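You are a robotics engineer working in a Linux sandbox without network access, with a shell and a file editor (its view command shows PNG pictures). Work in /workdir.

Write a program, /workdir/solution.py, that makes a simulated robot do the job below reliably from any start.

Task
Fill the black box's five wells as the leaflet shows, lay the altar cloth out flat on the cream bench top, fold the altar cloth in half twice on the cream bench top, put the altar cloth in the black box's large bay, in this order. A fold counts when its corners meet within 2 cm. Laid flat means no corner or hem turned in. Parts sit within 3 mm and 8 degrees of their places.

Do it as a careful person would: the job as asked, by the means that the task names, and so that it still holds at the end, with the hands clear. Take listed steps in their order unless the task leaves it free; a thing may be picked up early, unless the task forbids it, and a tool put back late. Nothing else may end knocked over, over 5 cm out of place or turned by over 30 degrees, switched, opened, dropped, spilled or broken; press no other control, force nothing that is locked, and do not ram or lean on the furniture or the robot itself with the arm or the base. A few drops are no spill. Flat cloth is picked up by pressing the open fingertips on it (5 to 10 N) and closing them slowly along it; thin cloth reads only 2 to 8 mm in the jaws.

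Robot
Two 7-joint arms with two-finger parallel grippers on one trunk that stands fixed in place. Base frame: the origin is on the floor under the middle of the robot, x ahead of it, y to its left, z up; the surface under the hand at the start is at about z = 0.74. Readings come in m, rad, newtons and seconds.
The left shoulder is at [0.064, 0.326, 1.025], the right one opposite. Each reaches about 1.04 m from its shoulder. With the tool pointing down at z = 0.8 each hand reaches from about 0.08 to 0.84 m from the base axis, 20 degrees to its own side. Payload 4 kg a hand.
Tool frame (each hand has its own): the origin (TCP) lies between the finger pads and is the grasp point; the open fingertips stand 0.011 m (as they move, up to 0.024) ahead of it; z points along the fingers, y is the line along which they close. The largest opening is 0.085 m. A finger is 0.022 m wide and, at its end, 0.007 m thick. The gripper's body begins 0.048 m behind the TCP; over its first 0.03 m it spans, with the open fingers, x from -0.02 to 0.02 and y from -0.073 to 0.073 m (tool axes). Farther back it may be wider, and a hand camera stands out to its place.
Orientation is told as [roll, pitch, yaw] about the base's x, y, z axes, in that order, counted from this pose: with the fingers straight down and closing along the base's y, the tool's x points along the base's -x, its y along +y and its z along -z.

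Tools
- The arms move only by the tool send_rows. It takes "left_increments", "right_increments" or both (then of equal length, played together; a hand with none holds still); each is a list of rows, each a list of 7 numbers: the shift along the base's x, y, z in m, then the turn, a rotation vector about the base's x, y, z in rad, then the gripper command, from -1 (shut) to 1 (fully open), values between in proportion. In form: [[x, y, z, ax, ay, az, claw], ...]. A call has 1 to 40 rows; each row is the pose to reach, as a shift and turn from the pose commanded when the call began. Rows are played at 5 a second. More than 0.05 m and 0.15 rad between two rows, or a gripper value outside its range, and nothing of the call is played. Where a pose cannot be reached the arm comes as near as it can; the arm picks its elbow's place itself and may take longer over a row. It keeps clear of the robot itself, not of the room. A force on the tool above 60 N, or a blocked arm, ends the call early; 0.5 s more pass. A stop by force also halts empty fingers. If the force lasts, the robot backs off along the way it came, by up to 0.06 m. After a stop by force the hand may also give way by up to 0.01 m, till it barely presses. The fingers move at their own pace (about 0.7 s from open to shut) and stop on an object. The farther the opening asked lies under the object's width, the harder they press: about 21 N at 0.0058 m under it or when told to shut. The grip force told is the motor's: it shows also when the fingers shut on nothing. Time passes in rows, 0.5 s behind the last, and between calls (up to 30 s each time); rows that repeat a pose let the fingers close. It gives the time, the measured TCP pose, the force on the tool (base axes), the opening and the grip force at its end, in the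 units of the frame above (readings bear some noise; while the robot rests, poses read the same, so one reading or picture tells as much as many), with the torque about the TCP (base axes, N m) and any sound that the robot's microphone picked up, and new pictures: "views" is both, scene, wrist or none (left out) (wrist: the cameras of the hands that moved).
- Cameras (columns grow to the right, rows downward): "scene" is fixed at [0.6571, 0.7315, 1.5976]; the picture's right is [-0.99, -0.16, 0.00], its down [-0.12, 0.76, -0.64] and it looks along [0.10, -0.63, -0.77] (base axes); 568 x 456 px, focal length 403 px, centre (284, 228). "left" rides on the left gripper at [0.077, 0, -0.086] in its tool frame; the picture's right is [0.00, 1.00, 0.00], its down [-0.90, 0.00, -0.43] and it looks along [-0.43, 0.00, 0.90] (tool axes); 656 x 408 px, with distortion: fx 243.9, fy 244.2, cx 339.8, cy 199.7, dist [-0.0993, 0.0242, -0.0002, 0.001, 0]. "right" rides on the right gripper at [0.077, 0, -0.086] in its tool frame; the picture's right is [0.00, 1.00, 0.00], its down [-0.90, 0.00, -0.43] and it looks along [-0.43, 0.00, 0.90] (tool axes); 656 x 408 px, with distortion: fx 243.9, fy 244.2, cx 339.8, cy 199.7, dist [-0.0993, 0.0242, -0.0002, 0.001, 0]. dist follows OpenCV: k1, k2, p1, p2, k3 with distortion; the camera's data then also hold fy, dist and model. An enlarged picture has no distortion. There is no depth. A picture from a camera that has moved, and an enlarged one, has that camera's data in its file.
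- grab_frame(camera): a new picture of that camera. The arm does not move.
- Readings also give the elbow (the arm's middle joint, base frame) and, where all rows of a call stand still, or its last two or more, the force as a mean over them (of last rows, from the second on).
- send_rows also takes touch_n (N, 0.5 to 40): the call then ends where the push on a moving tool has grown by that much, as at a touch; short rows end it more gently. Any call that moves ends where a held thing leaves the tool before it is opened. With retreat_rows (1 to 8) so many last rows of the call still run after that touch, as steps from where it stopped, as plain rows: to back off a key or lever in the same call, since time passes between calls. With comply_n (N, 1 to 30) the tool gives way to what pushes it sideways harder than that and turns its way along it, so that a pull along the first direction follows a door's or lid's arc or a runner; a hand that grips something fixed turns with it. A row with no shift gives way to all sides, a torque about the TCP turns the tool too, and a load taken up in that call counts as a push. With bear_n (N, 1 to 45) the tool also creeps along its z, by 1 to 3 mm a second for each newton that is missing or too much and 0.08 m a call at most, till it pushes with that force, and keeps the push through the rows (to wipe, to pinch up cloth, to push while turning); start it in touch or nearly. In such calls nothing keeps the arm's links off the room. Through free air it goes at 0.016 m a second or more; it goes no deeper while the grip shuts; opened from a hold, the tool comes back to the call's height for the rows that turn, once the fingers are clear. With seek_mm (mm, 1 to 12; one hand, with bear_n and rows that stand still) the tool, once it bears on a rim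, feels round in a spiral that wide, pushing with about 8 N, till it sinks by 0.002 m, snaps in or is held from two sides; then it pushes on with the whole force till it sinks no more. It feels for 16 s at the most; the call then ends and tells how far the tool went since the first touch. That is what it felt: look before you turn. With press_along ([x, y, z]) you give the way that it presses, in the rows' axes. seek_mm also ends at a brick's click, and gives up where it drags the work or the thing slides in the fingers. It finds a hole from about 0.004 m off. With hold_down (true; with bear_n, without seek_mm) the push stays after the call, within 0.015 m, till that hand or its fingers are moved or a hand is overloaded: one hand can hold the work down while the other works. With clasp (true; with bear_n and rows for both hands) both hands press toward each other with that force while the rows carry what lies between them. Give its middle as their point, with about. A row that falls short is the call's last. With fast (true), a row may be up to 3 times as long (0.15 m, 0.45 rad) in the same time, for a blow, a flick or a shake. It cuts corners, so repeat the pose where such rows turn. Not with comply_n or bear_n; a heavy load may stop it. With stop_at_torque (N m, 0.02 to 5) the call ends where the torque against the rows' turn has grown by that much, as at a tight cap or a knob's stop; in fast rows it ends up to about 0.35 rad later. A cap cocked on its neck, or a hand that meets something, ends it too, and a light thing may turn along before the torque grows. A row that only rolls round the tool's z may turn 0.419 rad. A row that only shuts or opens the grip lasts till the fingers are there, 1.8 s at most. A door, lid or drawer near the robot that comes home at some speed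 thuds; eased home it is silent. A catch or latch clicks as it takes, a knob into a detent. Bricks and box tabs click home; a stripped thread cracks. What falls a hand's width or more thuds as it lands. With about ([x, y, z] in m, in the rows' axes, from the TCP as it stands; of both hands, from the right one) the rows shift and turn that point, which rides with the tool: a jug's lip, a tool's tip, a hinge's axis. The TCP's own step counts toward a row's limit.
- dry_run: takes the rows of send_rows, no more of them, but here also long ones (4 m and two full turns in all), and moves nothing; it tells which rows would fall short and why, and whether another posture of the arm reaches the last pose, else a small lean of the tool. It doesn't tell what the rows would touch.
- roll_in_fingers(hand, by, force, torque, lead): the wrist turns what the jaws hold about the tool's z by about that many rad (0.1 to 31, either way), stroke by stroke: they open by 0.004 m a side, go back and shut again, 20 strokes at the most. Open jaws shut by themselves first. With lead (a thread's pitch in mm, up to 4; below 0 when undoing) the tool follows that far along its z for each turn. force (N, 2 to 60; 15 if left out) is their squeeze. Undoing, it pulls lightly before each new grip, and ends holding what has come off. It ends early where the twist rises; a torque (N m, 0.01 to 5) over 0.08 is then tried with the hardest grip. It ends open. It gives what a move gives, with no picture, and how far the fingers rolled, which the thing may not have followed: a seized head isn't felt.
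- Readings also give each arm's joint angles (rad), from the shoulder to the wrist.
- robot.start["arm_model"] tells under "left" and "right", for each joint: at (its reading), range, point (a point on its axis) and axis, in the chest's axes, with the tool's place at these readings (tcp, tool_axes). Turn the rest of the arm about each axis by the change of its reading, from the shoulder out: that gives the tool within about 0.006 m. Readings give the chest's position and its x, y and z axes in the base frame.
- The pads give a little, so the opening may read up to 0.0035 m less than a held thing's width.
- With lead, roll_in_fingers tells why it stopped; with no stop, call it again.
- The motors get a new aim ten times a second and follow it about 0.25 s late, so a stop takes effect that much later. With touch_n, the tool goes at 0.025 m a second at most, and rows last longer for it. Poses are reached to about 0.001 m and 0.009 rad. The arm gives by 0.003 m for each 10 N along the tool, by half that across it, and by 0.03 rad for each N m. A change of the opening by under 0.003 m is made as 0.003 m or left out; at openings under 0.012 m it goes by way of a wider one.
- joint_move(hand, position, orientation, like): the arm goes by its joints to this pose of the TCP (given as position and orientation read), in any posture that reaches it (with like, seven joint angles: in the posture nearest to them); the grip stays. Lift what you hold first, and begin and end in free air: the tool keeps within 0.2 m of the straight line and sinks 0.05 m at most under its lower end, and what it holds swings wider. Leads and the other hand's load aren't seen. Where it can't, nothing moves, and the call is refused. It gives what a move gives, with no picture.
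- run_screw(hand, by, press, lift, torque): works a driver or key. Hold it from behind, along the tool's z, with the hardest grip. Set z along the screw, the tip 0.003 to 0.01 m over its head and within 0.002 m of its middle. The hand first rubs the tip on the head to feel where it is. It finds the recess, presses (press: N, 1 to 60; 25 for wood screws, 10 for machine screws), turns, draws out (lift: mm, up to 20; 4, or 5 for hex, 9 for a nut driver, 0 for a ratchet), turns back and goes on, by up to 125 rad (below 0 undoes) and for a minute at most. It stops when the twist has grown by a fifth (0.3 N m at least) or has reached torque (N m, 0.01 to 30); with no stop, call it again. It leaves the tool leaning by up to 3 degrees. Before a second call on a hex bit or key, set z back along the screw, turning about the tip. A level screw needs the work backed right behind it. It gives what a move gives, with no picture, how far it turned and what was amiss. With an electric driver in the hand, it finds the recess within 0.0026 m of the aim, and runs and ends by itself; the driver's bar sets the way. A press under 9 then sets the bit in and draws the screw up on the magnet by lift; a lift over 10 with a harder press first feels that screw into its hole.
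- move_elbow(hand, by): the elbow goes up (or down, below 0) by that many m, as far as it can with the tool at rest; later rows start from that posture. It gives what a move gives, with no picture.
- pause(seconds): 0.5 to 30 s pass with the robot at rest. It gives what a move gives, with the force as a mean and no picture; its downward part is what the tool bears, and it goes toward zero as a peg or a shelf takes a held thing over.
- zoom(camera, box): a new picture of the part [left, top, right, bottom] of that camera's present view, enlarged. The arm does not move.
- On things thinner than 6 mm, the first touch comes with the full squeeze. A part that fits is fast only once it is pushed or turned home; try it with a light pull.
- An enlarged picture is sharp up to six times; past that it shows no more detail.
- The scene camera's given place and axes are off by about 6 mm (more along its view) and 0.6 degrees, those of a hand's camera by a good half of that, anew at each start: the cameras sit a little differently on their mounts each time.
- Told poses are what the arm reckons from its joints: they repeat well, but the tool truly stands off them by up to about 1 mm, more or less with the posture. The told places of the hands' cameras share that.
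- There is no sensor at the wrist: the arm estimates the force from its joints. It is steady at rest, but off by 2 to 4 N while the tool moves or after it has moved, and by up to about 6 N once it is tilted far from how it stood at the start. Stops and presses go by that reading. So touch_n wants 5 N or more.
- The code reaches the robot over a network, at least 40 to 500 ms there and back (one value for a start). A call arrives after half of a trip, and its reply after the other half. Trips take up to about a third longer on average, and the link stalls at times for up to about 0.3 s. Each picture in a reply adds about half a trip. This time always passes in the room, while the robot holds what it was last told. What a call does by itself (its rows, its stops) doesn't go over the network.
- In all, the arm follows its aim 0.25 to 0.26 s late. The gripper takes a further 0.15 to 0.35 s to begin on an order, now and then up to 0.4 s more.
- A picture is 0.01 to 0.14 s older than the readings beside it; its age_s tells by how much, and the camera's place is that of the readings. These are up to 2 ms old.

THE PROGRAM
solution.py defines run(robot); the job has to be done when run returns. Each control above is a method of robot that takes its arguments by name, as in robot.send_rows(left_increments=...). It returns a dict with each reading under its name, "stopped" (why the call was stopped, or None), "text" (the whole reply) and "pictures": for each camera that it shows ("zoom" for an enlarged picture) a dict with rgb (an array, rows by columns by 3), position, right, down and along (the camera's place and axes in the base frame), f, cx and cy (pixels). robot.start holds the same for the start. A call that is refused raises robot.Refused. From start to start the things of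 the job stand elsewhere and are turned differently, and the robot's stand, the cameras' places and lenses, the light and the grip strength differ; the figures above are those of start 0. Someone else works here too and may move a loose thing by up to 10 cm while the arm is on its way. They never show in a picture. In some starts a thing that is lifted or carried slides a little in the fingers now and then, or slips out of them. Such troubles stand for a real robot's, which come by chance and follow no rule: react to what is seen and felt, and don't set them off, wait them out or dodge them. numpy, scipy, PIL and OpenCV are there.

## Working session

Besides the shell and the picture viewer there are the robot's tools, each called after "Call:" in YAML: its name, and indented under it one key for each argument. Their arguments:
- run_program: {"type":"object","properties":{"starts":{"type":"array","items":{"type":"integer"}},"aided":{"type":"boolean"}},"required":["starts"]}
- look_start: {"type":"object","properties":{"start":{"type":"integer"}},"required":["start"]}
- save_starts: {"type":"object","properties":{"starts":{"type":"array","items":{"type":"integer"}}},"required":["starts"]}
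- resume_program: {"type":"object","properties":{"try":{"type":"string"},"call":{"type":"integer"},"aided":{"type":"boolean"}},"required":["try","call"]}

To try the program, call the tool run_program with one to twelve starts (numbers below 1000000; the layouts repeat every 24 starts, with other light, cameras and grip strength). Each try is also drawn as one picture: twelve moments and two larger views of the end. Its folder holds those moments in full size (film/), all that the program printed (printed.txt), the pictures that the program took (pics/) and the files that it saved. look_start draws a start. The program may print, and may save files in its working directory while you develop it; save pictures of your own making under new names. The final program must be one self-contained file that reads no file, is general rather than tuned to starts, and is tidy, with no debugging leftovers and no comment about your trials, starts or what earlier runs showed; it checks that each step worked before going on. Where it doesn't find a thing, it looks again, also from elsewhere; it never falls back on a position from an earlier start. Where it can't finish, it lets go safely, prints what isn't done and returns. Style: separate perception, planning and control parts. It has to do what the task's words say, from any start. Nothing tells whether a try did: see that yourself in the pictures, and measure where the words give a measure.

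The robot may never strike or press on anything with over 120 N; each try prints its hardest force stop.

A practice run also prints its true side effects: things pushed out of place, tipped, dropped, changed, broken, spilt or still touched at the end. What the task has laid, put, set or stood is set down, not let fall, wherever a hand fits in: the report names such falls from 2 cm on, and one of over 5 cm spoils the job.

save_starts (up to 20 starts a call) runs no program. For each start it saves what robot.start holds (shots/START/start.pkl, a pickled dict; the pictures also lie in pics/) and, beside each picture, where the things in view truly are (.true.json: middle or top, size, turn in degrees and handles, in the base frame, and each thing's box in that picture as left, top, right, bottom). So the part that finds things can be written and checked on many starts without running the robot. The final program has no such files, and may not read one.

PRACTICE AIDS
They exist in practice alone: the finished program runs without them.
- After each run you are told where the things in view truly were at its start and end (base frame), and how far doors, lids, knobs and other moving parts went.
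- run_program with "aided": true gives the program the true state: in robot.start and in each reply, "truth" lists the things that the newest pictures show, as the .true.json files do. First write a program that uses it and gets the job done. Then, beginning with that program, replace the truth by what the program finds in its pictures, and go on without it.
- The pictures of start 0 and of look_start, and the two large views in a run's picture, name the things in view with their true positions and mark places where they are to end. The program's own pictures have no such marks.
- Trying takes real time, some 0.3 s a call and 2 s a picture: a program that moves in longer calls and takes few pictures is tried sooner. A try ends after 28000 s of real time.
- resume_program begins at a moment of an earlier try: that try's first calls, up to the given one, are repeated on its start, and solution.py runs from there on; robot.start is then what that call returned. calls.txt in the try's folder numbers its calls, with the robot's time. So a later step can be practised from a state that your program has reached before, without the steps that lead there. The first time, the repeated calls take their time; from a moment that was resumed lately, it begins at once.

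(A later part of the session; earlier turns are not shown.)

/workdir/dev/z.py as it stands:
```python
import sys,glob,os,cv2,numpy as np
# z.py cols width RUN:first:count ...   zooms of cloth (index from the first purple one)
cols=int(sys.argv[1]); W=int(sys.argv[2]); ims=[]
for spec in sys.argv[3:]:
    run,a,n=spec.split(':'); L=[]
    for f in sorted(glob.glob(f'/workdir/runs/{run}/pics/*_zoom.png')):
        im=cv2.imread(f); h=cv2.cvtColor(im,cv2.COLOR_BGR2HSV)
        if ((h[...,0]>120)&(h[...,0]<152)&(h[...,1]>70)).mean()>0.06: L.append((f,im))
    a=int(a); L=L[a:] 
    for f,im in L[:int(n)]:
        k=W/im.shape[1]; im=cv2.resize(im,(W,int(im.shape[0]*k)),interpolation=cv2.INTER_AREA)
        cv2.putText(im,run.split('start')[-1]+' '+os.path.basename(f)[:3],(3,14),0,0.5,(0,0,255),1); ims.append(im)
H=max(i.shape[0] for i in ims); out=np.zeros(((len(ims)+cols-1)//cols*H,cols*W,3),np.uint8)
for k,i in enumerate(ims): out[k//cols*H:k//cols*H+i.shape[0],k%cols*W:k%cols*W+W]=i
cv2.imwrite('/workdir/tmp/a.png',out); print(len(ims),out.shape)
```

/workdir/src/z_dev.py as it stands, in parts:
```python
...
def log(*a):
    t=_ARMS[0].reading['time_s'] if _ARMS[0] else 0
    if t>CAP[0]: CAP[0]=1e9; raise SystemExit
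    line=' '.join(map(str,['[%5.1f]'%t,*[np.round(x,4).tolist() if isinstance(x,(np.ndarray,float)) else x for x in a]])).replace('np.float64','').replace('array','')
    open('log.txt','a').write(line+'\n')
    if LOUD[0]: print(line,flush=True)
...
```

Call:
run_program:
  starts: [0,2,5,8,10,12,13,14,15,19,21,22]
  aided: true

```text
start 0: the program ran to its end; ended at 372 s after 177 calls; force stops 0; side effects: none; picture: runs/100_start0/film.png
truly, at the start (base frame, m): altar kit box middle [0.764, -0.326, 0.757], turned -80.0 degrees; votive candle middle [0.598, -0.157, 0.769], turned -80.0 degrees; moon oil bottle middle [0.567, -0.052, 0.779], turned -102.0 degrees; rose salt jar middle [0.571, -0.429, 0.771], turned -62.0 degrees; jade point middle [0.527, -0.104, 0.776], turned -60.0 degrees; incense tube middle [0.57, -0.297, 0.772], turned -113.0 degrees; altar cloth middle [0.677, 0.399, 0.761], its own corners [[0.578, 0.473, 0.742], [0.596, 0.325, 0.741], [0.648, 0.278, 0.741], [0.799, 0.43, 0.741]], 33% lying open; cream bench top top [0.85, 0.1, 0.74], turned 180.0 degrees; black box's large bay top [0.76, -0.301, 0.744], turned -170.0 degrees
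truly, at the end (base frame, m): altar kit box middle [0.765, -0.328, 0.757], turned -80.0 degrees; votive candle middle [0.863, -0.417, 0.781], turned -80.0 degrees; moon oil bottle middle [0.821, -0.425, 0.791], turned -132.0 degrees; rose salt jar middle [0.781, -0.432, 0.783], turned -62.0 degrees; jade point middle [0.74, -0.439, 0.788], turned -50.0 degrees; incense tube middle [0.702, -0.446, 0.784], turned -112.0 degrees; altar cloth middle [0.753, -0.301, 0.748], its own corners [[0.702, -0.392, 0.747], [0.704, -0.391, 0.748], [0.697, -0.38, 0.753], [0.7, -0.393, 0.745]], 27% lying open; cream bench top top [0.85, 0.1, 0.74], turned 180.0 degrees; black box's large bay top [0.76, -0.302, 0.744], turned -170.0 degrees
The job is done.

start 2: the program ran to its end; ended at 351 s after 177 calls; force stops 0; side effects: none; picture: runs/100_start2/film.png
truly, at the start (base frame, m): altar kit box middle [0.755, -0.391, 0.757], turned -94.0 degrees; votive candle middle [0.599, -0.431, 0.769], turned -86.0 degrees; moon oil bottle middle [0.596, -0.214, 0.779], turned -100.0 degrees; rose salt jar middle [0.687, -0.594, 0.771], turned -80.0 degrees; jade point middle [0.576, -0.368, 0.776], turned -62.0 degrees; incense tube middle [0.633, -0.563, 0.772], turned -98.0 degrees; altar cloth middle [0.727, 0.249, 0.761], its own corners [[0.628, 0.323, 0.742], [0.646, 0.175, 0.741], [0.698, 0.128, 0.741], [0.849, 0.28, 0.741]], 33% lying open; cream bench top top [0.9, -0.05, 0.74], turned 180.0 degrees; black box's large bay top [0.757, -0.365, 0.744], turned 176.0 degrees
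truly, at the end (base frame, m): altar kit box middle [0.753, -0.389, 0.757], turned -95.0 degrees; votive candle middle [0.826, -0.5, 0.781], turned -127.0 degrees; moon oil bottle middle [0.783, -0.497, 0.791], turned -101.0 degrees; rose salt jar middle [0.742, -0.494, 0.783], turned -61.0 degrees; jade point middle [0.702, -0.491, 0.788], turned -64.0 degrees; incense tube middle [0.663, -0.487, 0.784], turned -98.0 degrees; altar cloth middle [0.755, -0.361, 0.749], its own corners [[0.68, -0.44, 0.75], [0.676, -0.422, 0.747], [0.692, -0.421, 0.754], [0.678, -0.435, 0.745]], 27% lying open; cream bench top top [0.9, -0.05, 0.74], turned 180.0 degrees; black box's large bay top [0.755, -0.363, 0.744], turned 175.0 degrees
The job is done.

start 5: the program ran to its end; ended at 336 s after 166 calls; force stops 0; side effects: none; picture: runs/100_start5/film.png
truly, at the start (base frame, m): altar kit box middle [0.763, -0.372, 0.757], turned -102.0 degrees; votive candle middle [0.594, -0.269, 0.769], turned -68.0 degrees; moon oil bottle middle [0.598, -0.162, 0.779], turned -111.0 degrees; rose salt jar middle [0.58, -0.491, 0.771], turned -81.0 degrees; jade point middle [0.66, -0.161, 0.776], turned -80.0 degrees; incense tube middle [0.576, -0.41, 0.772], turned -79.0 degrees; altar cloth middle [0.727, 0.349, 0.761], its own corners [[0.628, 0.423, 0.742], [0.646, 0.276, 0.741], [0.698, 0.228, 0.741], [0.849, 0.38, 0.741]], 33% lying open; cream bench top top [0.9, 0.05, 0.74], turned -180.0 degrees; black box's large bay top [0.768, -0.346, 0.744], turned 168.0 degrees
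truly, at the end (base frame, m): altar kit box middle [0.762, -0.373, 0.757], turned -102.0 degrees; votive candle middle [0.82, -0.492, 0.781], turned -68.0 degrees; moon oil bottle middle [0.779, -0.484, 0.791], turned -111.0 degrees; rose salt jar middle [0.739, -0.475, 0.783], turned -81.0 degrees; jade point middle [0.698, -0.467, 0.788], turned -71.0 degrees; incense tube middle [0.66, -0.459, 0.784], turned -79.0 degrees; altar cloth middle [0.765, -0.345, 0.748], its own corners [[0.685, -0.413, 0.747], [0.687, -0.406, 0.748], [0.683, -0.4, 0.754], [0.685, -0.412, 0.745]], 26% lying open; cream bench top top [0.9, 0.05, 0.74], turned -180.0 degrees; black box's large bay top [0.768, -0.347, 0.744], turned 168.0 degrees
The job is done.

start 8: the program ran to its end; ended at 488 s after 200 calls; force stops 0; side effects: ak cloth is still touched; picture: runs/100_start8/film.png
truly, at the start (base frame, m): altar kit box middle [0.735, -0.328, 0.757], turned -110.0 degrees; votive candle middle [0.531, -0.289, 0.769], turned -89.0 degrees; moon oil bottle middle [0.663, -0.066, 0.779], turned -89.0 degrees; rose salt jar middle [0.534, -0.389, 0.771], turned -90.0 degrees; jade point middle [0.549, -0.215, 0.776], turned -67.0 degrees; incense tube middle [0.543, -0.345, 0.772], turned -92.0 degrees; altar cloth middle [0.677, 0.399, 0.761], its own corners [[0.578, 0.473, 0.742], [0.596, 0.325, 0.741], [0.648, 0.278, 0.741], [0.799, 0.43, 0.741]], 33% lying open; cream bench top top [0.85, 0.1, 0.74], turned 180.0 degrees; black box's large bay top [0.743, -0.303, 0.744], turned 160.0 degrees
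truly, at the end (base frame, m): altar kit box middle [0.735, -0.328, 0.757], turned -110.0 degrees; votive candle middle [0.777, -0.455, 0.781], turned -89.0 degrees; moon oil bottle middle [0.737, -0.441, 0.791], turned -94.0 degrees; rose salt jar middle [0.698, -0.427, 0.783], turned -164.0 degrees; jade point middle [0.66, -0.413, 0.788], turned -79.0 degrees; incense tube middle [0.623, -0.4, 0.784], turned -93.0 degrees; altar cloth middle [0.638, 0.064, 0.745], its own corners [[0.808, 0.186, 0.749], [0.68, 0.115, 0.75], [0.508, -0.111, 0.744], [0.507, 0.188, 0.747]], 57% lying open; cream bench top top [0.85, 0.1, 0.74], turned 180.0 degrees; black box's large bay top [0.744, -0.304, 0.744], turned 160.0 degrees; leaflet middle [0.959, 0.132, 0.873], turned -93.0 degrees

start 10: the program ran to its end; ended at 331 s after 161 calls; force stops 0; side effects: none; picture: runs/100_start10/film.png
truly, at the start (base frame, m): altar kit box middle [0.746, -0.335, 0.757], turned -88.0 degrees; votive candle middle [0.596, -0.269, 0.769], turned -90.0 degrees; moon oil bottle middle [0.611, -0.131, 0.779], turned -124.0 degrees; rose salt jar middle [0.709, -0.552, 0.771], turned -118.0 degrees; jade point middle [0.716, -0.137, 0.776], turned -77.0 degrees; incense tube middle [0.576, -0.345, 0.772], turned -81.0 degrees; altar cloth middle [0.727, 0.349, 0.761], its own corners [[0.628, 0.423, 0.742], [0.646, 0.276, 0.741], [0.698, 0.228, 0.741], [0.849, 0.38, 0.741]], 33% lying open; cream bench top top [0.9, 0.05, 0.74], turned -180.0 degrees; black box's large bay top [0.744, -0.309, 0.744], turned -178.0 degrees
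truly, at the end (base frame, m): altar kit box middle [0.745, -0.335, 0.757], turned -88.0 degrees; votive candle middle [0.83, -0.437, 0.781], turned -80.0 degrees; moon oil bottle middle [0.788, -0.439, 0.791], turned -123.0 degrees; rose salt jar middle [0.747, -0.44, 0.783], turned -118.0 degrees; jade point middle [0.706, -0.442, 0.788], turned -58.0 degrees; incense tube middle [0.667, -0.444, 0.784], turned -78.0 degrees; altar cloth middle [0.744, -0.309, 0.749], its own corners [[0.641, -0.31, 0.762], [0.646, -0.301, 0.755], [0.648, -0.301, 0.757], [0.641, -0.31, 0.752]], 26% lying open; cream bench top top [0.9, 0.05, 0.74], turned -180.0 degrees; black box's large bay top [0.744, -0.309, 0.744], turned -178.0 degrees
Not done: seat the votive candle; seat the moon oil bottle; seat the jade point; seat the incense tube

start 12: the program ran to its end; ended at 306 s after 156 calls; force stops 0; side effects: none; picture: runs/100_start12/film.png
truly, at the start (base frame, m): altar kit box middle [0.708, -0.308, 0.757], turned -96.0 degrees; votive candle middle [0.548, -0.38, 0.769], turned -100.0 degrees; moon oil bottle middle [0.54, -0.161, 0.779], turned -94.0 degrees; rose salt jar middle [0.545, -0.505, 0.771], turned -97.0 degrees; jade point middle [0.548, -0.328, 0.776], turned -66.0 degrees; incense tube middle [0.619, -0.515, 0.772], turned -119.0 degrees; altar cloth middle [0.677, 0.299, 0.761], its own corners [[0.578, 0.373, 0.742], [0.596, 0.225, 0.741], [0.648, 0.178, 0.741], [0.799, 0.33, 0.741]], 33% lying open; cream bench top top [0.85, 0.0, 0.74], turned 180.0 degrees; black box's large bay top [0.711, -0.282, 0.744], turned 174.0 degrees
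truly, at the end (base frame, m): altar kit box middle [0.709, -0.31, 0.757], turned -96.0 degrees; votive candle middle [0.778, -0.423, 0.781], turned -151.0 degrees; moon oil bottle middle [0.737, -0.418, 0.791], turned -94.0 degrees; rose salt jar middle [0.696, -0.414, 0.783], turned -102.0 degrees; jade point middle [0.655, -0.409, 0.788], turned -66.0 degrees; incense tube middle [0.617, -0.405, 0.784], turned -119.0 degrees; altar cloth middle [0.715, -0.28, 0.748], its own corners [[0.635, -0.349, 0.746], [0.64, -0.35, 0.748], [0.632, -0.336, 0.753], [0.634, -0.346, 0.745]], 27% lying open; cream bench top top [0.85, 0.0, 0.74], turned 180.0 degrees; black box's large bay top [0.712, -0.284, 0.744], turned 174.0 degrees
The job is done.

start 13: the program ran to its end; ended at 351 s after 169 calls; force stops 0; side effects: none; picture: runs/100_start13/film.png
truly, at the start (base frame, m): altar kit box middle [0.752, -0.389, 0.757], turned -93.0 degrees; votive candle middle [0.594, -0.416, 0.769], turned -94.0 degrees; moon oil bottle middle [0.585, -0.331, 0.779], turned -83.0 degrees; rose salt jar middle [0.548, -0.54, 0.771], turned -105.0 degrees; jade point middle [0.651, -0.203, 0.776], turned -63.0 degrees; incense tube middle [0.542, -0.44, 0.772], turned -104.0 degrees; altar cloth middle [0.677, 0.299, 0.761], its own corners [[0.578, 0.373, 0.742], [0.596, 0.225, 0.741], [0.648, 0.178, 0.741], [0.799, 0.33, 0.741]], 33% lying open; cream bench top top [0.85, 0.0, 0.74], turned 180.0 degrees; black box's large bay top [0.753, -0.363, 0.744], turned 177.0 degrees
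truly, at the end (base frame, m): altar kit box middle [0.753, -0.389, 0.757], turned -92.0 degrees; votive candle middle [0.831, -0.497, 0.781], turned -113.0 degrees; moon oil bottle middle [0.789, -0.495, 0.791], turned -83.0 degrees; rose salt jar middle [0.748, -0.494, 0.783], turned -104.0 degrees; jade point middle [0.706, -0.492, 0.788], turned -63.0 degrees; incense tube middle [0.668, -0.491, 0.784], turned -103.0 degrees; altar cloth middle [0.752, -0.363, 0.748], its own corners [[0.682, -0.444, 0.747], [0.679, -0.433, 0.747], [0.681, -0.433, 0.754], [0.684, -0.44, 0.745]], 27% lying open; cream bench top top [0.85, 0.0, 0.74], turned 180.0 degrees; black box's large bay top [0.754, -0.363, 0.744], turned 178.0 degrees
The job is done.

start 14: the program ran to its end; ended at 357 s after 171 calls; force stops 0; side effects: none; picture: runs/100_start14/film.png
truly, at the start (base frame, m): altar kit box middle [0.767, -0.223, 0.757], turned -98.0 degrees; votive candle middle [0.586, -0.327, 0.769], turned -82.0 degrees; moon oil bottle middle [0.587, -0.146, 0.779], turned -82.0 degrees; rose salt jar middle [0.693, -0.415, 0.771], turned -111.0 degrees; jade point middle [0.6, -0.27, 0.776], turned -71.0 degrees; incense tube middle [0.718, -0.508, 0.772], turned -73.0 degrees; altar cloth middle [0.727, 0.349, 0.761], its own corners [[0.628, 0.423, 0.742], [0.646, 0.276, 0.741], [0.698, 0.228, 0.741], [0.849, 0.38, 0.741]], 33% lying open; cream bench top top [0.9, 0.05, 0.74], turned -180.0 degrees; black box's large bay top [0.771, -0.197, 0.744], turned 172.0 degrees
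truly, at the end (base frame, m): altar kit box middle [0.769, -0.221, 0.757], turned -98.0 degrees; votive candle middle [0.835, -0.336, 0.781], turned -103.0 degrees; moon oil bottle middle [0.793, -0.33, 0.791], turned -83.0 degrees; rose salt jar middle [0.752, -0.324, 0.783], turned -111.0 degrees; jade point middle [0.712, -0.319, 0.788], turned -69.0 degrees; incense tube middle [0.673, -0.312, 0.784], turned -73.0 degrees; altar cloth middle [0.772, -0.193, 0.747], its own corners [[0.693, -0.261, 0.747], [0.696, -0.26, 0.748], [0.696, -0.253, 0.754], [0.693, -0.26, 0.745]], 27% lying open; cream bench top top [0.9, 0.05, 0.74], turned -180.0 degrees; black box's large bay top [0.773, -0.195, 0.744], turned 172.0 degrees
The job is done.

start 15: the program ran to its end; ended at 349 s after 170 calls; force stops 0; side effects: none; picture: runs/100_start15/film.png
truly, at the start (base frame, m): altar kit box middle [0.723, -0.379, 0.757], turned -105.0 degrees; votive candle middle [0.525, -0.353, 0.769], turned -93.0 degrees; moon oil bottle middle [0.534, -0.161, 0.779], turned -62.0 degrees; rose salt jar middle [0.541, -0.54, 0.771], turned -121.0 degrees; jade point middle [0.611, -0.184, 0.776], turned -31.0 degrees; incense tube middle [0.553, -0.416, 0.772], turned -95.0 degrees; altar cloth middle [0.677, 0.299, 0.761], its own corners [[0.578, 0.373, 0.742], [0.596, 0.225, 0.741], [0.648, 0.178, 0.741], [0.799, 0.33, 0.741]], 33% lying open; cream bench top top [0.85, 0.0, 0.74], turned 180.0 degrees; black box's large bay top [0.729, -0.353, 0.744], turned 165.0 degrees
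truly, at the end (base frame, m): altar kit box middle [0.724, -0.378, 0.757], turned -105.0 degrees; votive candle middle [0.775, -0.5, 0.781], turned -93.0 degrees; moon oil bottle middle [0.734, -0.49, 0.791], turned -63.0 degrees; rose salt jar middle [0.695, -0.478, 0.783], turned -121.0 degrees; jade point middle [0.655, -0.468, 0.788], turned -14.0 degrees; incense tube middle [0.618, -0.457, 0.784], turned -95.0 degrees; altar cloth middle [0.73, -0.35, 0.748], its own corners [[0.64, -0.404, 0.747], [0.643, -0.407, 0.747], [0.643, -0.403, 0.754], [0.642, -0.4, 0.745]], 27% lying open; cream bench top top [0.85, 0.0, 0.74], turned 180.0 degrees; black box's large bay top [0.731, -0.353, 0.744], turned 165.0 degrees
The job is done.

start 19: the program ran to its end; ended at 318 s after 158 calls; force stops 0; side effects: none; picture: runs/100_start19/film.png
truly, at the start (base frame, m): altar kit box middle [0.701, -0.386, 0.757], turned -84.0 degrees; votive candle middle [0.54, -0.383, 0.769], turned -107.0 degrees; moon oil bottle middle [0.603, -0.153, 0.779], turned -57.0 degrees; rose salt jar middle [0.532, -0.523, 0.771], turned -93.0 degrees; jade point middle [0.549, -0.309, 0.776], turned -73.0 degrees; incense tube middle [0.522, -0.435, 0.772], turned -96.0 degrees; altar cloth middle [0.677, 0.299, 0.761], its own corners [[0.578, 0.373, 0.742], [0.596, 0.226, 0.741], [0.648, 0.178, 0.741], [0.799, 0.33, 0.741]], 33% lying open; cream bench top top [0.85, 0.0, 0.74], turned -180.0 degrees; black box's large bay top [0.698, -0.36, 0.744], turned -174.0 degrees
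truly, at the end (base frame, m): altar kit box middle [0.701, -0.388, 0.757], turned -84.0 degrees; votive candle middle [0.792, -0.485, 0.781], turned -167.0 degrees; moon oil bottle middle [0.75, -0.489, 0.791], turned -56.0 degrees; rose salt jar middle [0.709, -0.492, 0.783], turned -94.0 degrees; jade point middle [0.668, -0.497, 0.788], turned -115.0 degrees; incense tube middle [0.629, -0.501, 0.784], turned -96.0 degrees; altar cloth middle [0.696, -0.362, 0.748], its own corners [[0.637, -0.449, 0.746], [0.638, -0.444, 0.748], [0.634, -0.44, 0.754], [0.64, -0.449, 0.745]], 27% lying open; cream bench top top [0.85, 0.0, 0.74], turned -180.0 degrees; black box's large bay top [0.698, -0.362, 0.744], turned -174.0 degrees
The job is done.

start 21: the program ran to its end; ended at 340 s after 171 calls; force stops 0; side effects: none; picture: runs/100_start21/film.png
truly, at the start (base frame, m): altar kit box middle [0.765, -0.282, 0.757], turned -92.0 degrees; votive candle middle [0.607, -0.344, 0.769], turned -88.0 degrees; moon oil bottle middle [0.574, -0.158, 0.779], turned -84.0 degrees; rose salt jar middle [0.713, -0.532, 0.771], turned -72.0 degrees; jade point middle [0.581, -0.259, 0.776], turned -80.0 degrees; incense tube middle [0.616, -0.422, 0.772], turned -89.0 degrees; altar cloth middle [0.727, 0.349, 0.761], its own corners [[0.628, 0.423, 0.742], [0.646, 0.275, 0.741], [0.698, 0.228, 0.741], [0.849, 0.38, 0.741]], 33% lying open; cream bench top top [0.9, 0.05, 0.74], turned 180.0 degrees; black box's large bay top [0.766, -0.256, 0.744], turned 178.0 degrees
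truly, at the end (base frame, m): altar kit box middle [0.766, -0.282, 0.757], turned -92.0 degrees; votive candle middle [0.843, -0.39, 0.781], turned -88.0 degrees; moon oil bottle middle [0.801, -0.388, 0.791], turned -84.0 degrees; rose salt jar middle [0.759, -0.387, 0.783], turned -72.0 degrees; jade point middle [0.718, -0.386, 0.788], turned -62.0 degrees; incense tube middle [0.68, -0.384, 0.784], turned -89.0 degrees; altar cloth middle [0.772, -0.251, 0.748], its own corners [[0.694, -0.326, 0.746], [0.697, -0.328, 0.746], [0.718, -0.326, 0.753], [0.692, -0.32, 0.745]], 27% lying open; cream bench top top [0.9, 0.05, 0.74], turned 180.0 degrees; black box's large bay top [0.767, -0.256, 0.744], turned 178.0 degrees
The job is done.

start 22: the program ran to its end; ended at 361 s after 179 calls; force stops 0; side effects: none; picture: runs/100_start22/film.png
truly, at the start (base frame, m): altar kit box middle [0.749, -0.249, 0.757], turned -92.0 degrees; votive candle middle [0.585, -0.2, 0.769], turned -75.0 degrees; moon oil bottle middle [0.6, -0.142, 0.779], turned -109.0 degrees; rose salt jar middle [0.595, -0.387, 0.771], turned -60.0 degrees; jade point middle [0.632, -0.057, 0.776], turned -61.0 degrees; incense tube middle [0.599, -0.322, 0.772], turned -101.0 degrees; altar cloth middle [0.727, 0.449, 0.761], its own corners [[0.628, 0.523, 0.742], [0.646, 0.375, 0.741], [0.698, 0.328, 0.741], [0.849, 0.48, 0.741]], 33% lying open; cream bench top top [0.9, 0.15, 0.74], turned 180.0 degrees; black box's large bay top [0.75, -0.223, 0.744], turned 178.0 degrees
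truly, at the end (base frame, m): altar kit box middle [0.751, -0.255, 0.757], turned -92.0 degrees; votive candle middle [0.829, -0.363, 0.781], turned -84.0 degrees; moon oil bottle middle [0.787, -0.361, 0.791], turned -108.0 degrees; rose salt jar middle [0.745, -0.36, 0.783], turned -59.0 degrees; jade point middle [0.705, -0.358, 0.788], turned -62.0 degrees; incense tube middle [0.665, -0.357, 0.784], turned -102.0 degrees; altar cloth middle [0.761, -0.228, 0.75], its own corners [[0.777, -0.296, 0.748], [0.77, -0.305, 0.754], [0.677, -0.297, 0.747], [0.687, -0.313, 0.745]], 27% lying open; cream bench top top [0.9, 0.15, 0.74], turned 180.0 degrees; black box's large bay top [0.752, -0.229, 0.744], turned 178.0 degrees
The job is done.
```

```bash
cd /workdir; cat > dev/k.py <<'E'
import sys,glob,re,numpy as np
# per run: layer offsets after each fold, in the cloth's own axes
for d in sorted(glob.glob(f'/workdir/runs/{sys.argv[1]}_start*'),key=lambda d:int(d.split('start')[-1])):
    out=[]
    try: L=open(d+'/log.txt').read().split('\n')
    except: continue
    for l in L:
        if '] left open' in l:
            c=np.array([list(map(int,m.split())) for m in re.findall(r'\(([-\d ]+)\)',l)]); g=list(map(int,l.split(')')[-1].split()))
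            if sorted(g)[2]>200: out.append('H(%d %d)'%tuple(sorted(g)[:2]))
            else:
                o=np.argsort(c[:,2],kind='stable'); out.append('Q%d'%max(g)+'['+' '.join('%d:%+d,%+d'%(k,*(c[k]-c[o[0]])[:2]) for k in range(4) if k!=o[0])+']')
        if 'AGAIN' in l: out.append('AGAIN')
    n=sum('flat?' in l for l in L); w=sum('] wipe {' in l for l in L)
    print('%3s'%d.split('start')[-1],'f%d w%d'%(n,w),*out,open(d+'/printed.txt').read().strip()[-40:].replace('\n',' '))
E
python3 dev/k.py 100; python3 dev/z.py 6 250 100_start8:3:9 100_start10:-3:3 100_start21:-3:3 100_start22:-6:6 100_start2:-3:3
```

```text
  0 f5 w7 H(5 11) Q11[0:-1,-1 1:+2,-3 2:-8,-4] Q16[0:+2,+1 1:+4,+2 2:-3,+13] The job is done.
  2 f4 w6 H(10 22) Q17[0:+7,+2 1:-7,-6 2:-6,+9] Q23[0:+2,-5 1:-2,+13 2:+14,+14] The job is done.
  5 f3 w5 H(7 12) Q14[0:+6,+0 1:+1,-2 2:-5,-7] Q15[0:+0,-1 1:+2,+6 2:-2,+12] The job is done.
  8 f10 w2 
 10 f3 w5 H(10 12) Q15[0:+8,+2 1:-5,-5 2:-5,-3] Q12[0:+0,+0 1:+5,+9 2:+7,+9] at the jade point; seat the incense tube
 12 f3 w5 H(7 13) Q16[0:+4,-2 1:+9,+1 2:-3,-7] Q17[0:+1,-3 1:+6,-4 2:-2,+10] The job is done.
 13 f3 w5 H(10 12) Q10[0:+8,-5 1:+1,-9 2:+1,-6] Q13[0:-2,-4 1:-5,+7 2:-3,+7] The job is done.
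 14 f3 w5 H(10 11) Q11[0:+7,-4 1:+8,-2 2:+3,-5] Q12[0:+0,-1 1:+3,+0 2:+3,+7] The job is done.
 15 f3 w5 H(10 12) Q15[0:+8,-4 1:+13,-2 2:+12,-2] Q10[0:-2,-4 1:+1,-7 2:+1,-3] The job is done.
 19 f3 w5 H(10 12) Q13[0:+6,-5 1:+4,-6 2:-1,-11] Q14[0:-3,+0 1:-2,+5 2:-6,+9] The job is done.
 21 f4 w6 H(9 27) Q26[0:+9,-2 1:+13,+0 2:+13,+19] Q28[0:+2,-6 1:+5,-8 2:+26,-6] The job is done.
 22 f5 w6 H(70 76) Q84[0:-9,+76 1:+5,+69 2:-13,-8] Q100[0:+90,+17 1:+83,+8 2:-10,+16] The job is done.
22 (628, 1500, 3)
```

View /workdir/tmp/a.png

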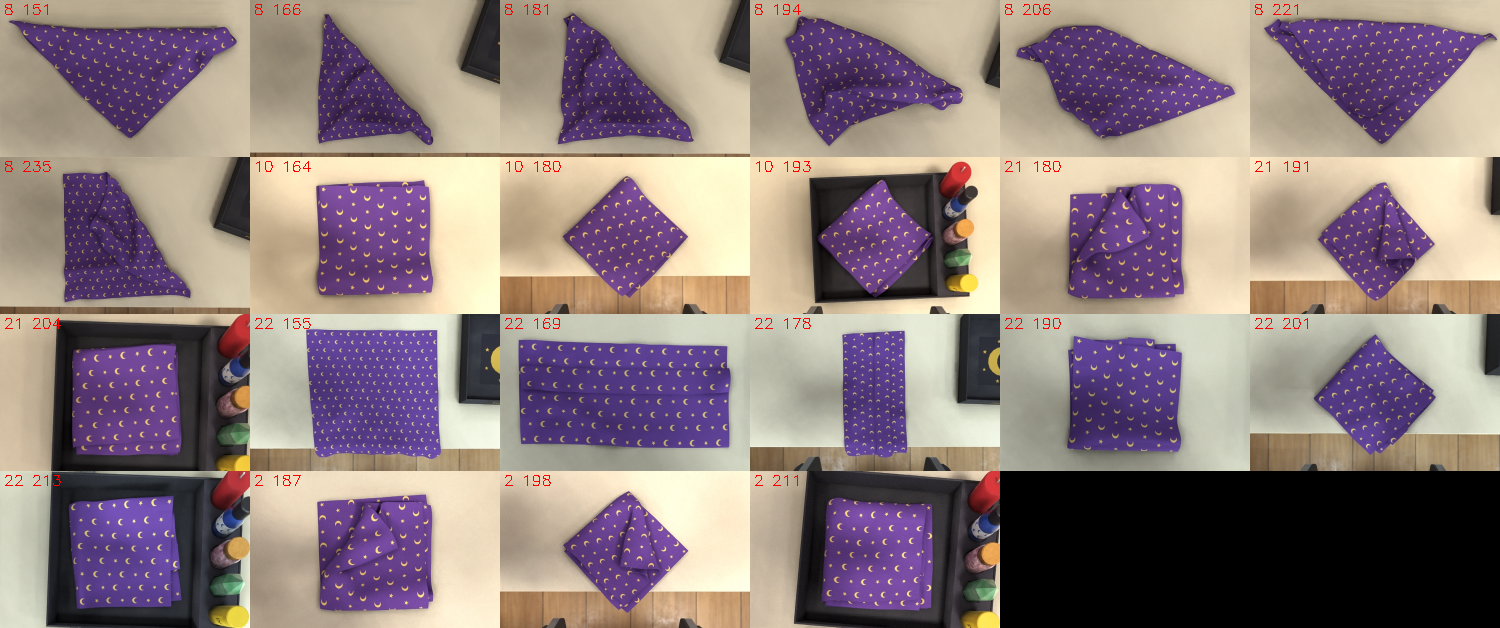

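```bash
cd /workdir && ls && ls src dev | head -150 && wc -l src/*.py
```

```text
dev
pics
runs
shots
solution.py
src
start0
tmp
dev:
L.py
an.py
b.sh
cap.py
e1.py
e10.py
e11.py
e12.py
e13.py
e14.py
e15.py
e16.py
e17.py
e18.py
e19.py
e2.py
e20.py
e21.py
e22.py
e23.py
e24.py
e25.py
e26.py
e3.py
e30.py
e31.py
e32.py
e4.py
e40.py
e41.py
e42.py
e43.py
e44.py
e45.py
e46.py
e47.py
e48.py
e49.py
e5.py
e50.py
e51.py
e52.py
e53.py
e54.py
e55.py
e56.py
e57.py
e58.py
e59.py
e6.py
e60.py
e61.py
e62.py
e63.py
e64.py
e7.py
e8.py
e9.py
full.py
grid.py
k.py
k.sh
last.sh
m1.py
m10.py
m11.py
m12.py
m13.py
m14.py
m15.py
m16.py
m17.py
m18.py
m19.py
m2.py
m20.py
m21.py
m22.py
m23.py
m24.py
m25.py
m26.py
m27.py
m28.py
m29.py
m3.py
m30.py
m4.py
m5.py
m6.py
m7.py
m8.py
m9.py
mont.py
o.sh
p.sh
s.sh
sheet.py
strip.sh
t.py
x0.py
x1.py
x2.py
z.py

src:
a_head.py
b_reach.py
c_control.py
d_view.py
e2_cloth.py
e_kit.py
f2_plan_cloth.py
f_plan_kit.py
g_eyes.py
h_wells.py
i_cloth.py
j_run.py
z_dev.py
    88 src/a_head.py
    68 src/b_reach.py
   123 src/c_control.py
   117 src/d_view.py
   200 src/e2_cloth.py
   350 src/e_kit.py
   545 src/f2_plan_cloth.py
   132 src/f_plan_kit.py
    40 src/g_eyes.py
   291 src/h_wells.py
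   339 src/i_cloth.py
    47 src/j_run.py
    36 src/z_dev.py
  2376 total
```

```bash
cd /workdir && cat src/i_cloth.py
```

```text
# ======================================================================================
# Control: the cloth
# ======================================================================================

PINCH_OPEN, HELD_OPENING = 0.042, 0.0008
DOWNWARD = [0, 0, -1]
CLOTH_STEPS = ("lay the cloth flat", "fold it once", "fold it again", "put it in the bay")


class Cloth:
    """Lays the cloth flat, folds it twice and puts it in the bay."""

    def __init__(self, arms, eyes, wells):
        self.arms, self.eyes, self.wells = arms, eyes, wells
        self.bench, self.place, self.outline = wells.bench, None, None
        self.berth, self.lifted, self.done = ARMS_BERTH, False, 0

    def plan(self, step, *args):
        """What a planning step of Layout gives with the usual leans, or else with any."""
        plans = (step(Layout(self.bench, self.wells.box, self.wells.hand, usual, self.berth), *args) for usual in (True, False))
        return next(filter(None, plans), None)

    # ---- looking

    def bring(self, poses, height, opening=FULL_OPEN, then=None):
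        """Bring these open hands to their poses by way of this height, and any other hand out of their way,
        in postures from which the paths `then` can follow. If two hands do not get there, later plans give them more room."""
        arms = self.arms

        def paths(goals):
            return {hand: [Step(at_height(arms.place(hand), max(arms.place(hand)[2], height))),
                           Step(*goals.get(hand, rest_pose(hand)), opening)] for hand in HANDS}

        def arrive():
            return arms.move(paths(poses)) and (not then or arms.could(then))

        rows = arms.poses(paths(poses))
        direct = all(hands_apart({"left": left[:2], "right": right[:2]}) for left, right in zip(*rows.values()))
        if direct and arrive():
            return True
        log("by way of rest", direct)  # DEV
        if not arms.move(paths({})) or direct or then:
            for hand in HANDS:
                arms.reset_posture(hand, *rest_pose(hand))
        if arrive():
            return True
        self.berth += 0.015 * (len(poses) > 1)
        log("BERTH", self.berth)  # DEV
        return False

    def look_down(self, target, distance, z):
        """The outline as a hand sees it from above, if possible the hand whose camera is calibrated."""
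        hands = sorted(HANDS, key=lambda hand: hand != self.wells.hand)
        for leans, hand in itertools.product(((PLUMB_LEAN, 0.6), (0.75, 0.9, 1.05)), hands):
            pose = viewpoint(hand, target, distance, (self.bench.yaw, bearing(target - SHOULDER[hand])), leans, 0.25)
            if pose:
                self.bring({hand: pose}, OVER_PARTS)
                outline = find_cloth(self.eyes.look(hand, rebalance=True), z)
                if outline and self.bench.local(outline.middle)[0] < 0.38:
                    return find_cloth(self.eyes.close_up(hand, outline.points, 0.025), z)
                break
        return None

    def survey(self, distance=0.48, z=BENCH_Z + 0.002):
        """The cloth's outline, seen whole from above."""
        others = [self.bench.point(0.18, left, BENCH_Z) for left in (0.32, 0.0, 0.55, -0.3)]
        for target in others if self.place is None else [self.place, *others]:
            for _ in range(3):
                outline = self.look_down(at_height(target, BENCH_Z), distance, z)
                if not outline:
                    break
                self.outline, self.place = outline, outline.middle
                show(self.arms, "survey")  # DEV
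                if span(target, self.place) < (0.1 if outline.sure.mean() > 0.93 else 0.03):
                    return outline
                target = self.place
        raise Failed("the cloth was not found")

    def survey_patch(self, model):
        self.place = model.mean(0)
        return self.survey(0.14 + sides_of(model).mean(), model[0, 2])

    # ---- handling

    def hover(self, pinches):
        return self.bring({hand: pinch.pose(OVER_CLOTH) for hand, pinch in pinches.items()}, OVER_CLOTH)

    def holds(self, hands):
        return all(self.arms.asked[hand] < 0.01 and HELD_OPENING < self.arms.opening(hand) < 0.02 for hand in hands)

    def press(self, poses, opening):
        """Set the open fingertips on the cloth."""
        arms = self.arms
        if not arms.move({hand: [Step(at_height(at, 0.812), axes, opening), Step(at_height(at, 0.776))]
                          for hand, (at, axes) in poses.items()}):
            return False
        arms.move({hand: [Step(at_height(at, 0.755 - 1.6 * opening ** 2))] for hand, (at, _) in poses.items()}, touch_n=6)
        return True

    def ease(self, hands, rise):
        self.arms.move({hand: [Step(self.arms.place(hand) + rise * UP, rows=2), Step()] for hand in hands})
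        log("eased", [self.arms.opening(h) for h in hands])  # DEV
        return self.holds(hands)

    def pinch(self, pinches, force=9, rise=0.01):
        """Gather a ridge of cloth in each of these hands. True if all of them hold one."""
        if not self.press({hand: pinch.pose() for hand, pinch in pinches.items()}, PINCH_OPEN):
            return False
        self.arms.move({hand: [Step(rows=4), Step(opening=0.0, rows=4), Step()] for hand in pinches},
                       bear_n=force, press_along=DOWNWARD)
        return self.ease(pinches, rise)

    def follow(self, route, speed=0.03):
        """Play a route of poses. True if the cloth is still held at its end."""
        paths = {hand: [Step(*poses[hand]) for poses in route] for hand in route[0]}
        return self.arms.move(paths, speed=speed) and self.holds(paths)

    def release(self, hands, opening=0.032):
        arms = self.arms
        arms.move({hand: [Step(opening=opening), Step(rows=2), Step(arms.place(hand) - 0.07 * arms.axes(hand)[:, 2])]
                   for hand in hands})
        show(arms, "released")  # DEV

    def lay(self, hold, goal, route, sweep):
        """Lift the held cloth, lay it down along the route and let go. True if it was held to the end."""
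        count, self.lifted = len(sweep.waypoints) - 1, True
        if not self.follow(route[:-count], 0.04):
            return False
        show(self.arms, "hang"); DEBUG and [self.eyes.look(h) for h in route[0]]  # DEV
        if not self.follow(route[-count:]):
            return False
        show(self.arms, "laid"); DEBUG and [self.eyes.look(h) for h in route[0]]  # DEV
        self.place = footprint(goal, sweep).mean(0)
        self.release(hold.pinches)
        return True

    def set_down(self):
        """Bring whatever the hands still hold down to the bench, and open them."""
        arms = self.arms
        holding = [hand for hand in HANDS if self.holds([hand])]
        empty = [hand for hand in HANDS if arms.asked[hand] < 0.06 and hand not in holding and arms.place(hand)[2] < 0.83]
        if empty:
            self.release(empty, PINCH_OPEN)
        if holding and min(arms.place(hand)[2] for hand in holding) > 0.8:
            for hand in set(HANDS) - set(holding):
                arms.go(hand, Step(*rest_pose(hand), FULL_OPEN))
            middle = np.mean([arms.place(hand) for hand in holding], 0)
            self.place = self.plan(Layout.landing, middle)[0]
            for z, options in ((middle[2] - 0.3 * (middle[2] - 0.8), {}), (0.8, {}), (0.775, {"touch_n": 8})):
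                shift = at_height(self.place, z) - np.mean([arms.place(hand) for hand in holding], 0)
                arms.move({hand: [Step(arms.place(hand) + shift)] for hand in holding}, speed=0.03, **options)
        if holding:
            self.release(holding, PINCH_OPEN)

    # ---- laying flat

    def spread(self, stretch, corners, pinches):
        """Take two corners, draw the cloth taut between them, let it hang and lay it out."""
        arms = self.arms
        log("spread", stretch.span, {h: (p.point[:2].round(3).tolist(), round(p.facing, 2), round(p.lean, 2)) for h, p in pinches.items()})  # DEV
        if not (self.hover(pinches) and self.pinch(pinches)):
            return
        widths = min(span(*(pinch.point for pinch in pinches.values())), stretch.span - 0.045), stretch.span
        holds = (stretch.hold(pinches, corners, width) for width in widths)
        slack, taut = (hold.poses(hold.line, 0.86, 0.0, 0.6, 0) for hold in holds)
        if not (slack and taut and self.follow([slack])):
            return
        arms.move({hand: [Step(*pose)] for hand, pose in taut.items()}, touch_n=7)
        width = stretch.span - sum(span(arms.place(hand), pose[0]) for hand, pose in taut.items())
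        log("stretched", width, [arms.force(h) for h in HANDS], [arms.opening(h) for h in HANDS]); show(arms)  # DEV
        hold = stretch.hold(pinches, corners, width)
        plan = self.holds(HANDS) and self.plan(Layout.lay, hold, stretch.sweep)
        if plan:
            self.lay(hold, *plan, stretch.sweep)

    def hang_out(self, outline, attempt):
        """Let the cloth hang so that its folds fall out. From one hand it comes to lie long, from its two ends
        as a triangle, and from two neighbouring corners open."""
        pair = self.plan(Layout.by_edge, outline, attempt) or self.plan(Layout.by_diagonal, outline)
        single = not pair and self.plan(Layout.choose_one, outline, attempt)
        if pair:
            self.spread(*pair)
        elif not single:
            raise Failed("the cloth lies out of reach")
        elif self.hover(single[0].pinches) and self.pinch(single[0].pinches):
            self.lay(*single, HANG)
        self.set_down()

    def wipe(self, wipes, opening=WIPE_OPEN):
        """Slide the cloth over the bench under the fingertips."""
        arms, starts = self.arms, {hand: poses[0] for hand, poses in wipes.items()}
        log("wipe", {h: (p[0][0][:2].round(3).tolist(), p[-1][0][:2].round(3).tolist()) for h, p in wipes.items()})  # DEV
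        above = {hand: (at_height(at, OVER_CLOTH), axes) for hand, (at, axes) in starts.items()}
        strokes = {hand: [Step(*pose) for pose in poses] + [Step(at_height(poses[-1][0], OVER_CLOTH))] for hand, poses in wipes.items()}
        if self.bring(above, OVER_CLOTH, opening, strokes) and self.press(starts, opening):
            arms.move({hand: [Step(rows=3), *(Step(at_height(at, arms.place(hand)[2]), axes) for at, axes in poses[1:]), Step()]
                       for hand, poses in wipes.items()}, speed=0.02, spin=0.12, bear_n=7, press_along=DOWNWARD)
            show(arms, "wiped")  # DEV
            self.place = self.place + np.mean([poses[-1][0] - poses[0][0] for poses in wipes.values()], 0) / 2

    def lay_flat(self):
        """Returns the cloth's corners once it lies flat where it can be folded."""
        widest, stalls = 0.0, 0
        for attempt in range(24):
            outline = self.survey()
            log("flat?", lies_flat(outline), "%.2f" % (outline.area / CLOTH_SIDE ** 2), "dep %.3f" % outline.departures(outline.quad()).max(), " ".join("(%.0f %.0f m%.1f)" % (*1000 * c.point[:2], c.merit) for c in outline.corners()))  # DEV
            quad = outline.quad()
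            if lies_flat(outline) and self.bench.local(quad)[:, 0].min() > 0.004 and self.plan(Layout.slide_flat, quad, TIGHT):
                return quad
            share = outline.share
            widest, stalls = max(widest, share), 0 if share > widest + 0.02 else stalls + 1
            wipes = (stalls < (3 if share > 0.75 else 2) and (share > MOSTLY_OPEN or not self.lifted)
                     and self.plan(Layout.square_up if share > 0.52 else Layout.draw_out, outline))
            if wipes:
                self.wipe(wipes)
            else:
                self.hang_out(outline, attempt)
                widest = 0.0
        raise Failed("the cloth would not lie flat")

    # ---- folding and stowing

    def locate(self, model):
        """The corners of the cloth, which may overhang. If it has lost the model's shape, it is drawn straight; or None."""
        for tries_left in (2, 1, 0):
            outline = self.survey_patch(model)
            quad = fit_patch(outline, model, self.bench)
            wipes = quad is None and tries_left and self.plan(Layout.straighten, outline)
            if not wipes:
                return quad
            self.wipe(wipes)

    def take_flap(self, carry):
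        """Shut the jaws on the faces of the overhanging flap. True if they hold it."""
        arms, (before, low, under, raised, shut) = self.arms, carry.grip
        above = {hand: (at_height(at, OVER_CLOTH), axes) for hand, (at, axes) in before.items()}
        if not self.bring(above, OVER_CLOTH, EDGE_OPEN):
            return False
        if arms.move({hand: [Step(*before[hand]), Step(*low[hand]), Step(*under[hand], rows=2), Step(*raised[hand], rows=3), Step()]
                      for hand in above}):
            DEBUG and [self.eyes.look(hand) for hand in above]  # DEV
            arms.move({hand: [Step(*shut[hand], 0.0, rows=6), Step(rows=2)] for hand in above})
        log("flap", [(hand, arms.opening(hand), arms.force(hand)) for hand in above]); show(arms)  # DEV
        if self.holds(above):
            return True
        arms.move({hand: [Step(opening=EDGE_OPEN, rows=3), Step(*before[hand]), Step(*above[hand])] for hand in above})
        return False

    def carry_flap(self, quad, slide_step, carry_step):
        """Slide the cloth until a flap overhangs, and carry it by that as the planning step says.
        Returns the patch where it should then lie, or None."""
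        for _ in range(6):
            carry = self.plan(carry_step, quad, TIGHT)
            log("carry", carry_step.__name__, carry and list(carry.grip[0]), self.bench.local(quad))  # DEV
            if carry and self.take_flap(carry):
                return self.finish(carry, quad, carry_step)
            if not carry:
                slide = self.plan(slide_step, quad, TIGHT)
                if not slide:
                    return None
                self.wipe(slide.strokes, slide.opening)
                quad = slide.patch
            quad = self.locate(quad)
            if quad is None:
                return None
        return None

    def finish(self, carry, quad, carry_step):
        """Lift the held flap, lay it down and let go. Returns the patch where the cloth should then lie, or None."""
        arms, held = self.arms, self.follow(carry.lift, 0.028)
        show(arms, "lifted %s" % held); log([arms.force(h) for h in carry.grip[0]]); DEBUG and [self.eyes.look(hand) for hand in carry.grip[0]]  # DEV
        if held and carry_step is Layout.stow and self.wells.note_box(self.eyes.look(self.wells.hand)):
            log("box seen", self.wells.box)  # DEV
            carry = self.plan(carry_step, quad, 0.0) or carry
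            carry.lay.insert(0, carry.lift[-1])
        held = held and self.follow(carry.lay, 0.02)
        show(arms, "laid %s" % held); log([arms.force(h) for h in carry.grip[0]]); DEBUG and [self.eyes.look(hand) for hand in carry.grip[0]]  # DEV
        if held:
            self.place, (first, last) = carry.patch.mean(0), carry.leave
            arms.move({hand: [Step(), Step(opening=0.014), Step(rows=3), Step(*first[hand], carry.opening, rows=8), Step(),
                              Step(*last[hand], rows=3), Step(last[hand][0] - 0.1 * last[hand][1][:, 2])] for hand in first})
        self.set_down()
        for hand in carry.grip[0]:
            arms.reset_posture(hand, *rest_pose(hand))
        show(arms, "left")  # DEV
        return carry.patch if held else None

    def find_edge_again(self):
        """Measure the bench's edge with the calibrated camera."""
        hand = self.wells.hand
        for left in (0.0, -0.15, -0.3):
            pose = viewpoint(hand, self.bench.point(0.05, left, BENCH_Z), 0.3, (self.bench.yaw,))
            if pose and self.bring({hand: pose}, OVER_PARTS):
                bench = find_bench([self.eyes.look(hand)])
                log("edge", self.bench, bench)  # DEV
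                if bench and span(bench.origin, self.bench.origin) < 0.03:
                    self.bench = bench
                    return

    def fold(self, quad, slide_step, fold_step, open_corners):
        """Returns the folded cloth's corners if it lies neatly and the upper layer does not reach beyond the lower, or None."""
        patch = self.carry_flap(quad, slide_step, fold_step)
        quad = None if patch is None else neat_quad(self.survey_patch(patch), patch, open_corners, 0.014)
        log("beyond", quad is not None and beyond(patch, quad[open_corners]))  # DEV
        return quad if quad is not None and beyond(patch, quad[open_corners]).max() < 0.022 else None

    def first_fold(self, flat):
        return self.fold(flat, Layout.slide_flat, Layout.first_fold, [2, 3])

    def second_fold(self, half):
        return self.fold(half, Layout.slide_half, Layout.second_fold, [0])

    def stow(self, quarter):
        """Returns the quarter's corners if it lies neatly in the bay, or None."""
        self.wells.find_box_again()
        patch = self.carry_flap(quarter, Layout.slide_quarter, Layout.stow)
        quad = None if patch is None else neat_quad(self.survey_patch(patch), patch, [0], 0.026)
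        return quad if quad is not None and np.abs(self.wells.box.local(quad)).max() < BAY_HALF + 0.003 else None

    def fold_and_stow(self):
        """Go through the steps, and begin anew whenever one has not come out well."""
        self.arms.reset_posture(self.wells.hand, *rest_pose(self.wells.hand))
        self.find_edge_again()
        for _ in range(4):
            self.done = 0
            quad = self.lay_flat()
            for step in (self.first_fold, self.second_fold, self.stow):
                self.done += 1
                DEBUG and STOP == self.done - 1 and 1 / 0  # DEV
                quad = step(quad)
                if quad is None:
                    break
            else:
                self.done += 1
                return self.wells.check(self.eyes.look(self.wells.hand))
            log("AGAIN after", self.done)  # DEV
        raise Failed("the cloth would not stay neatly folded")
```

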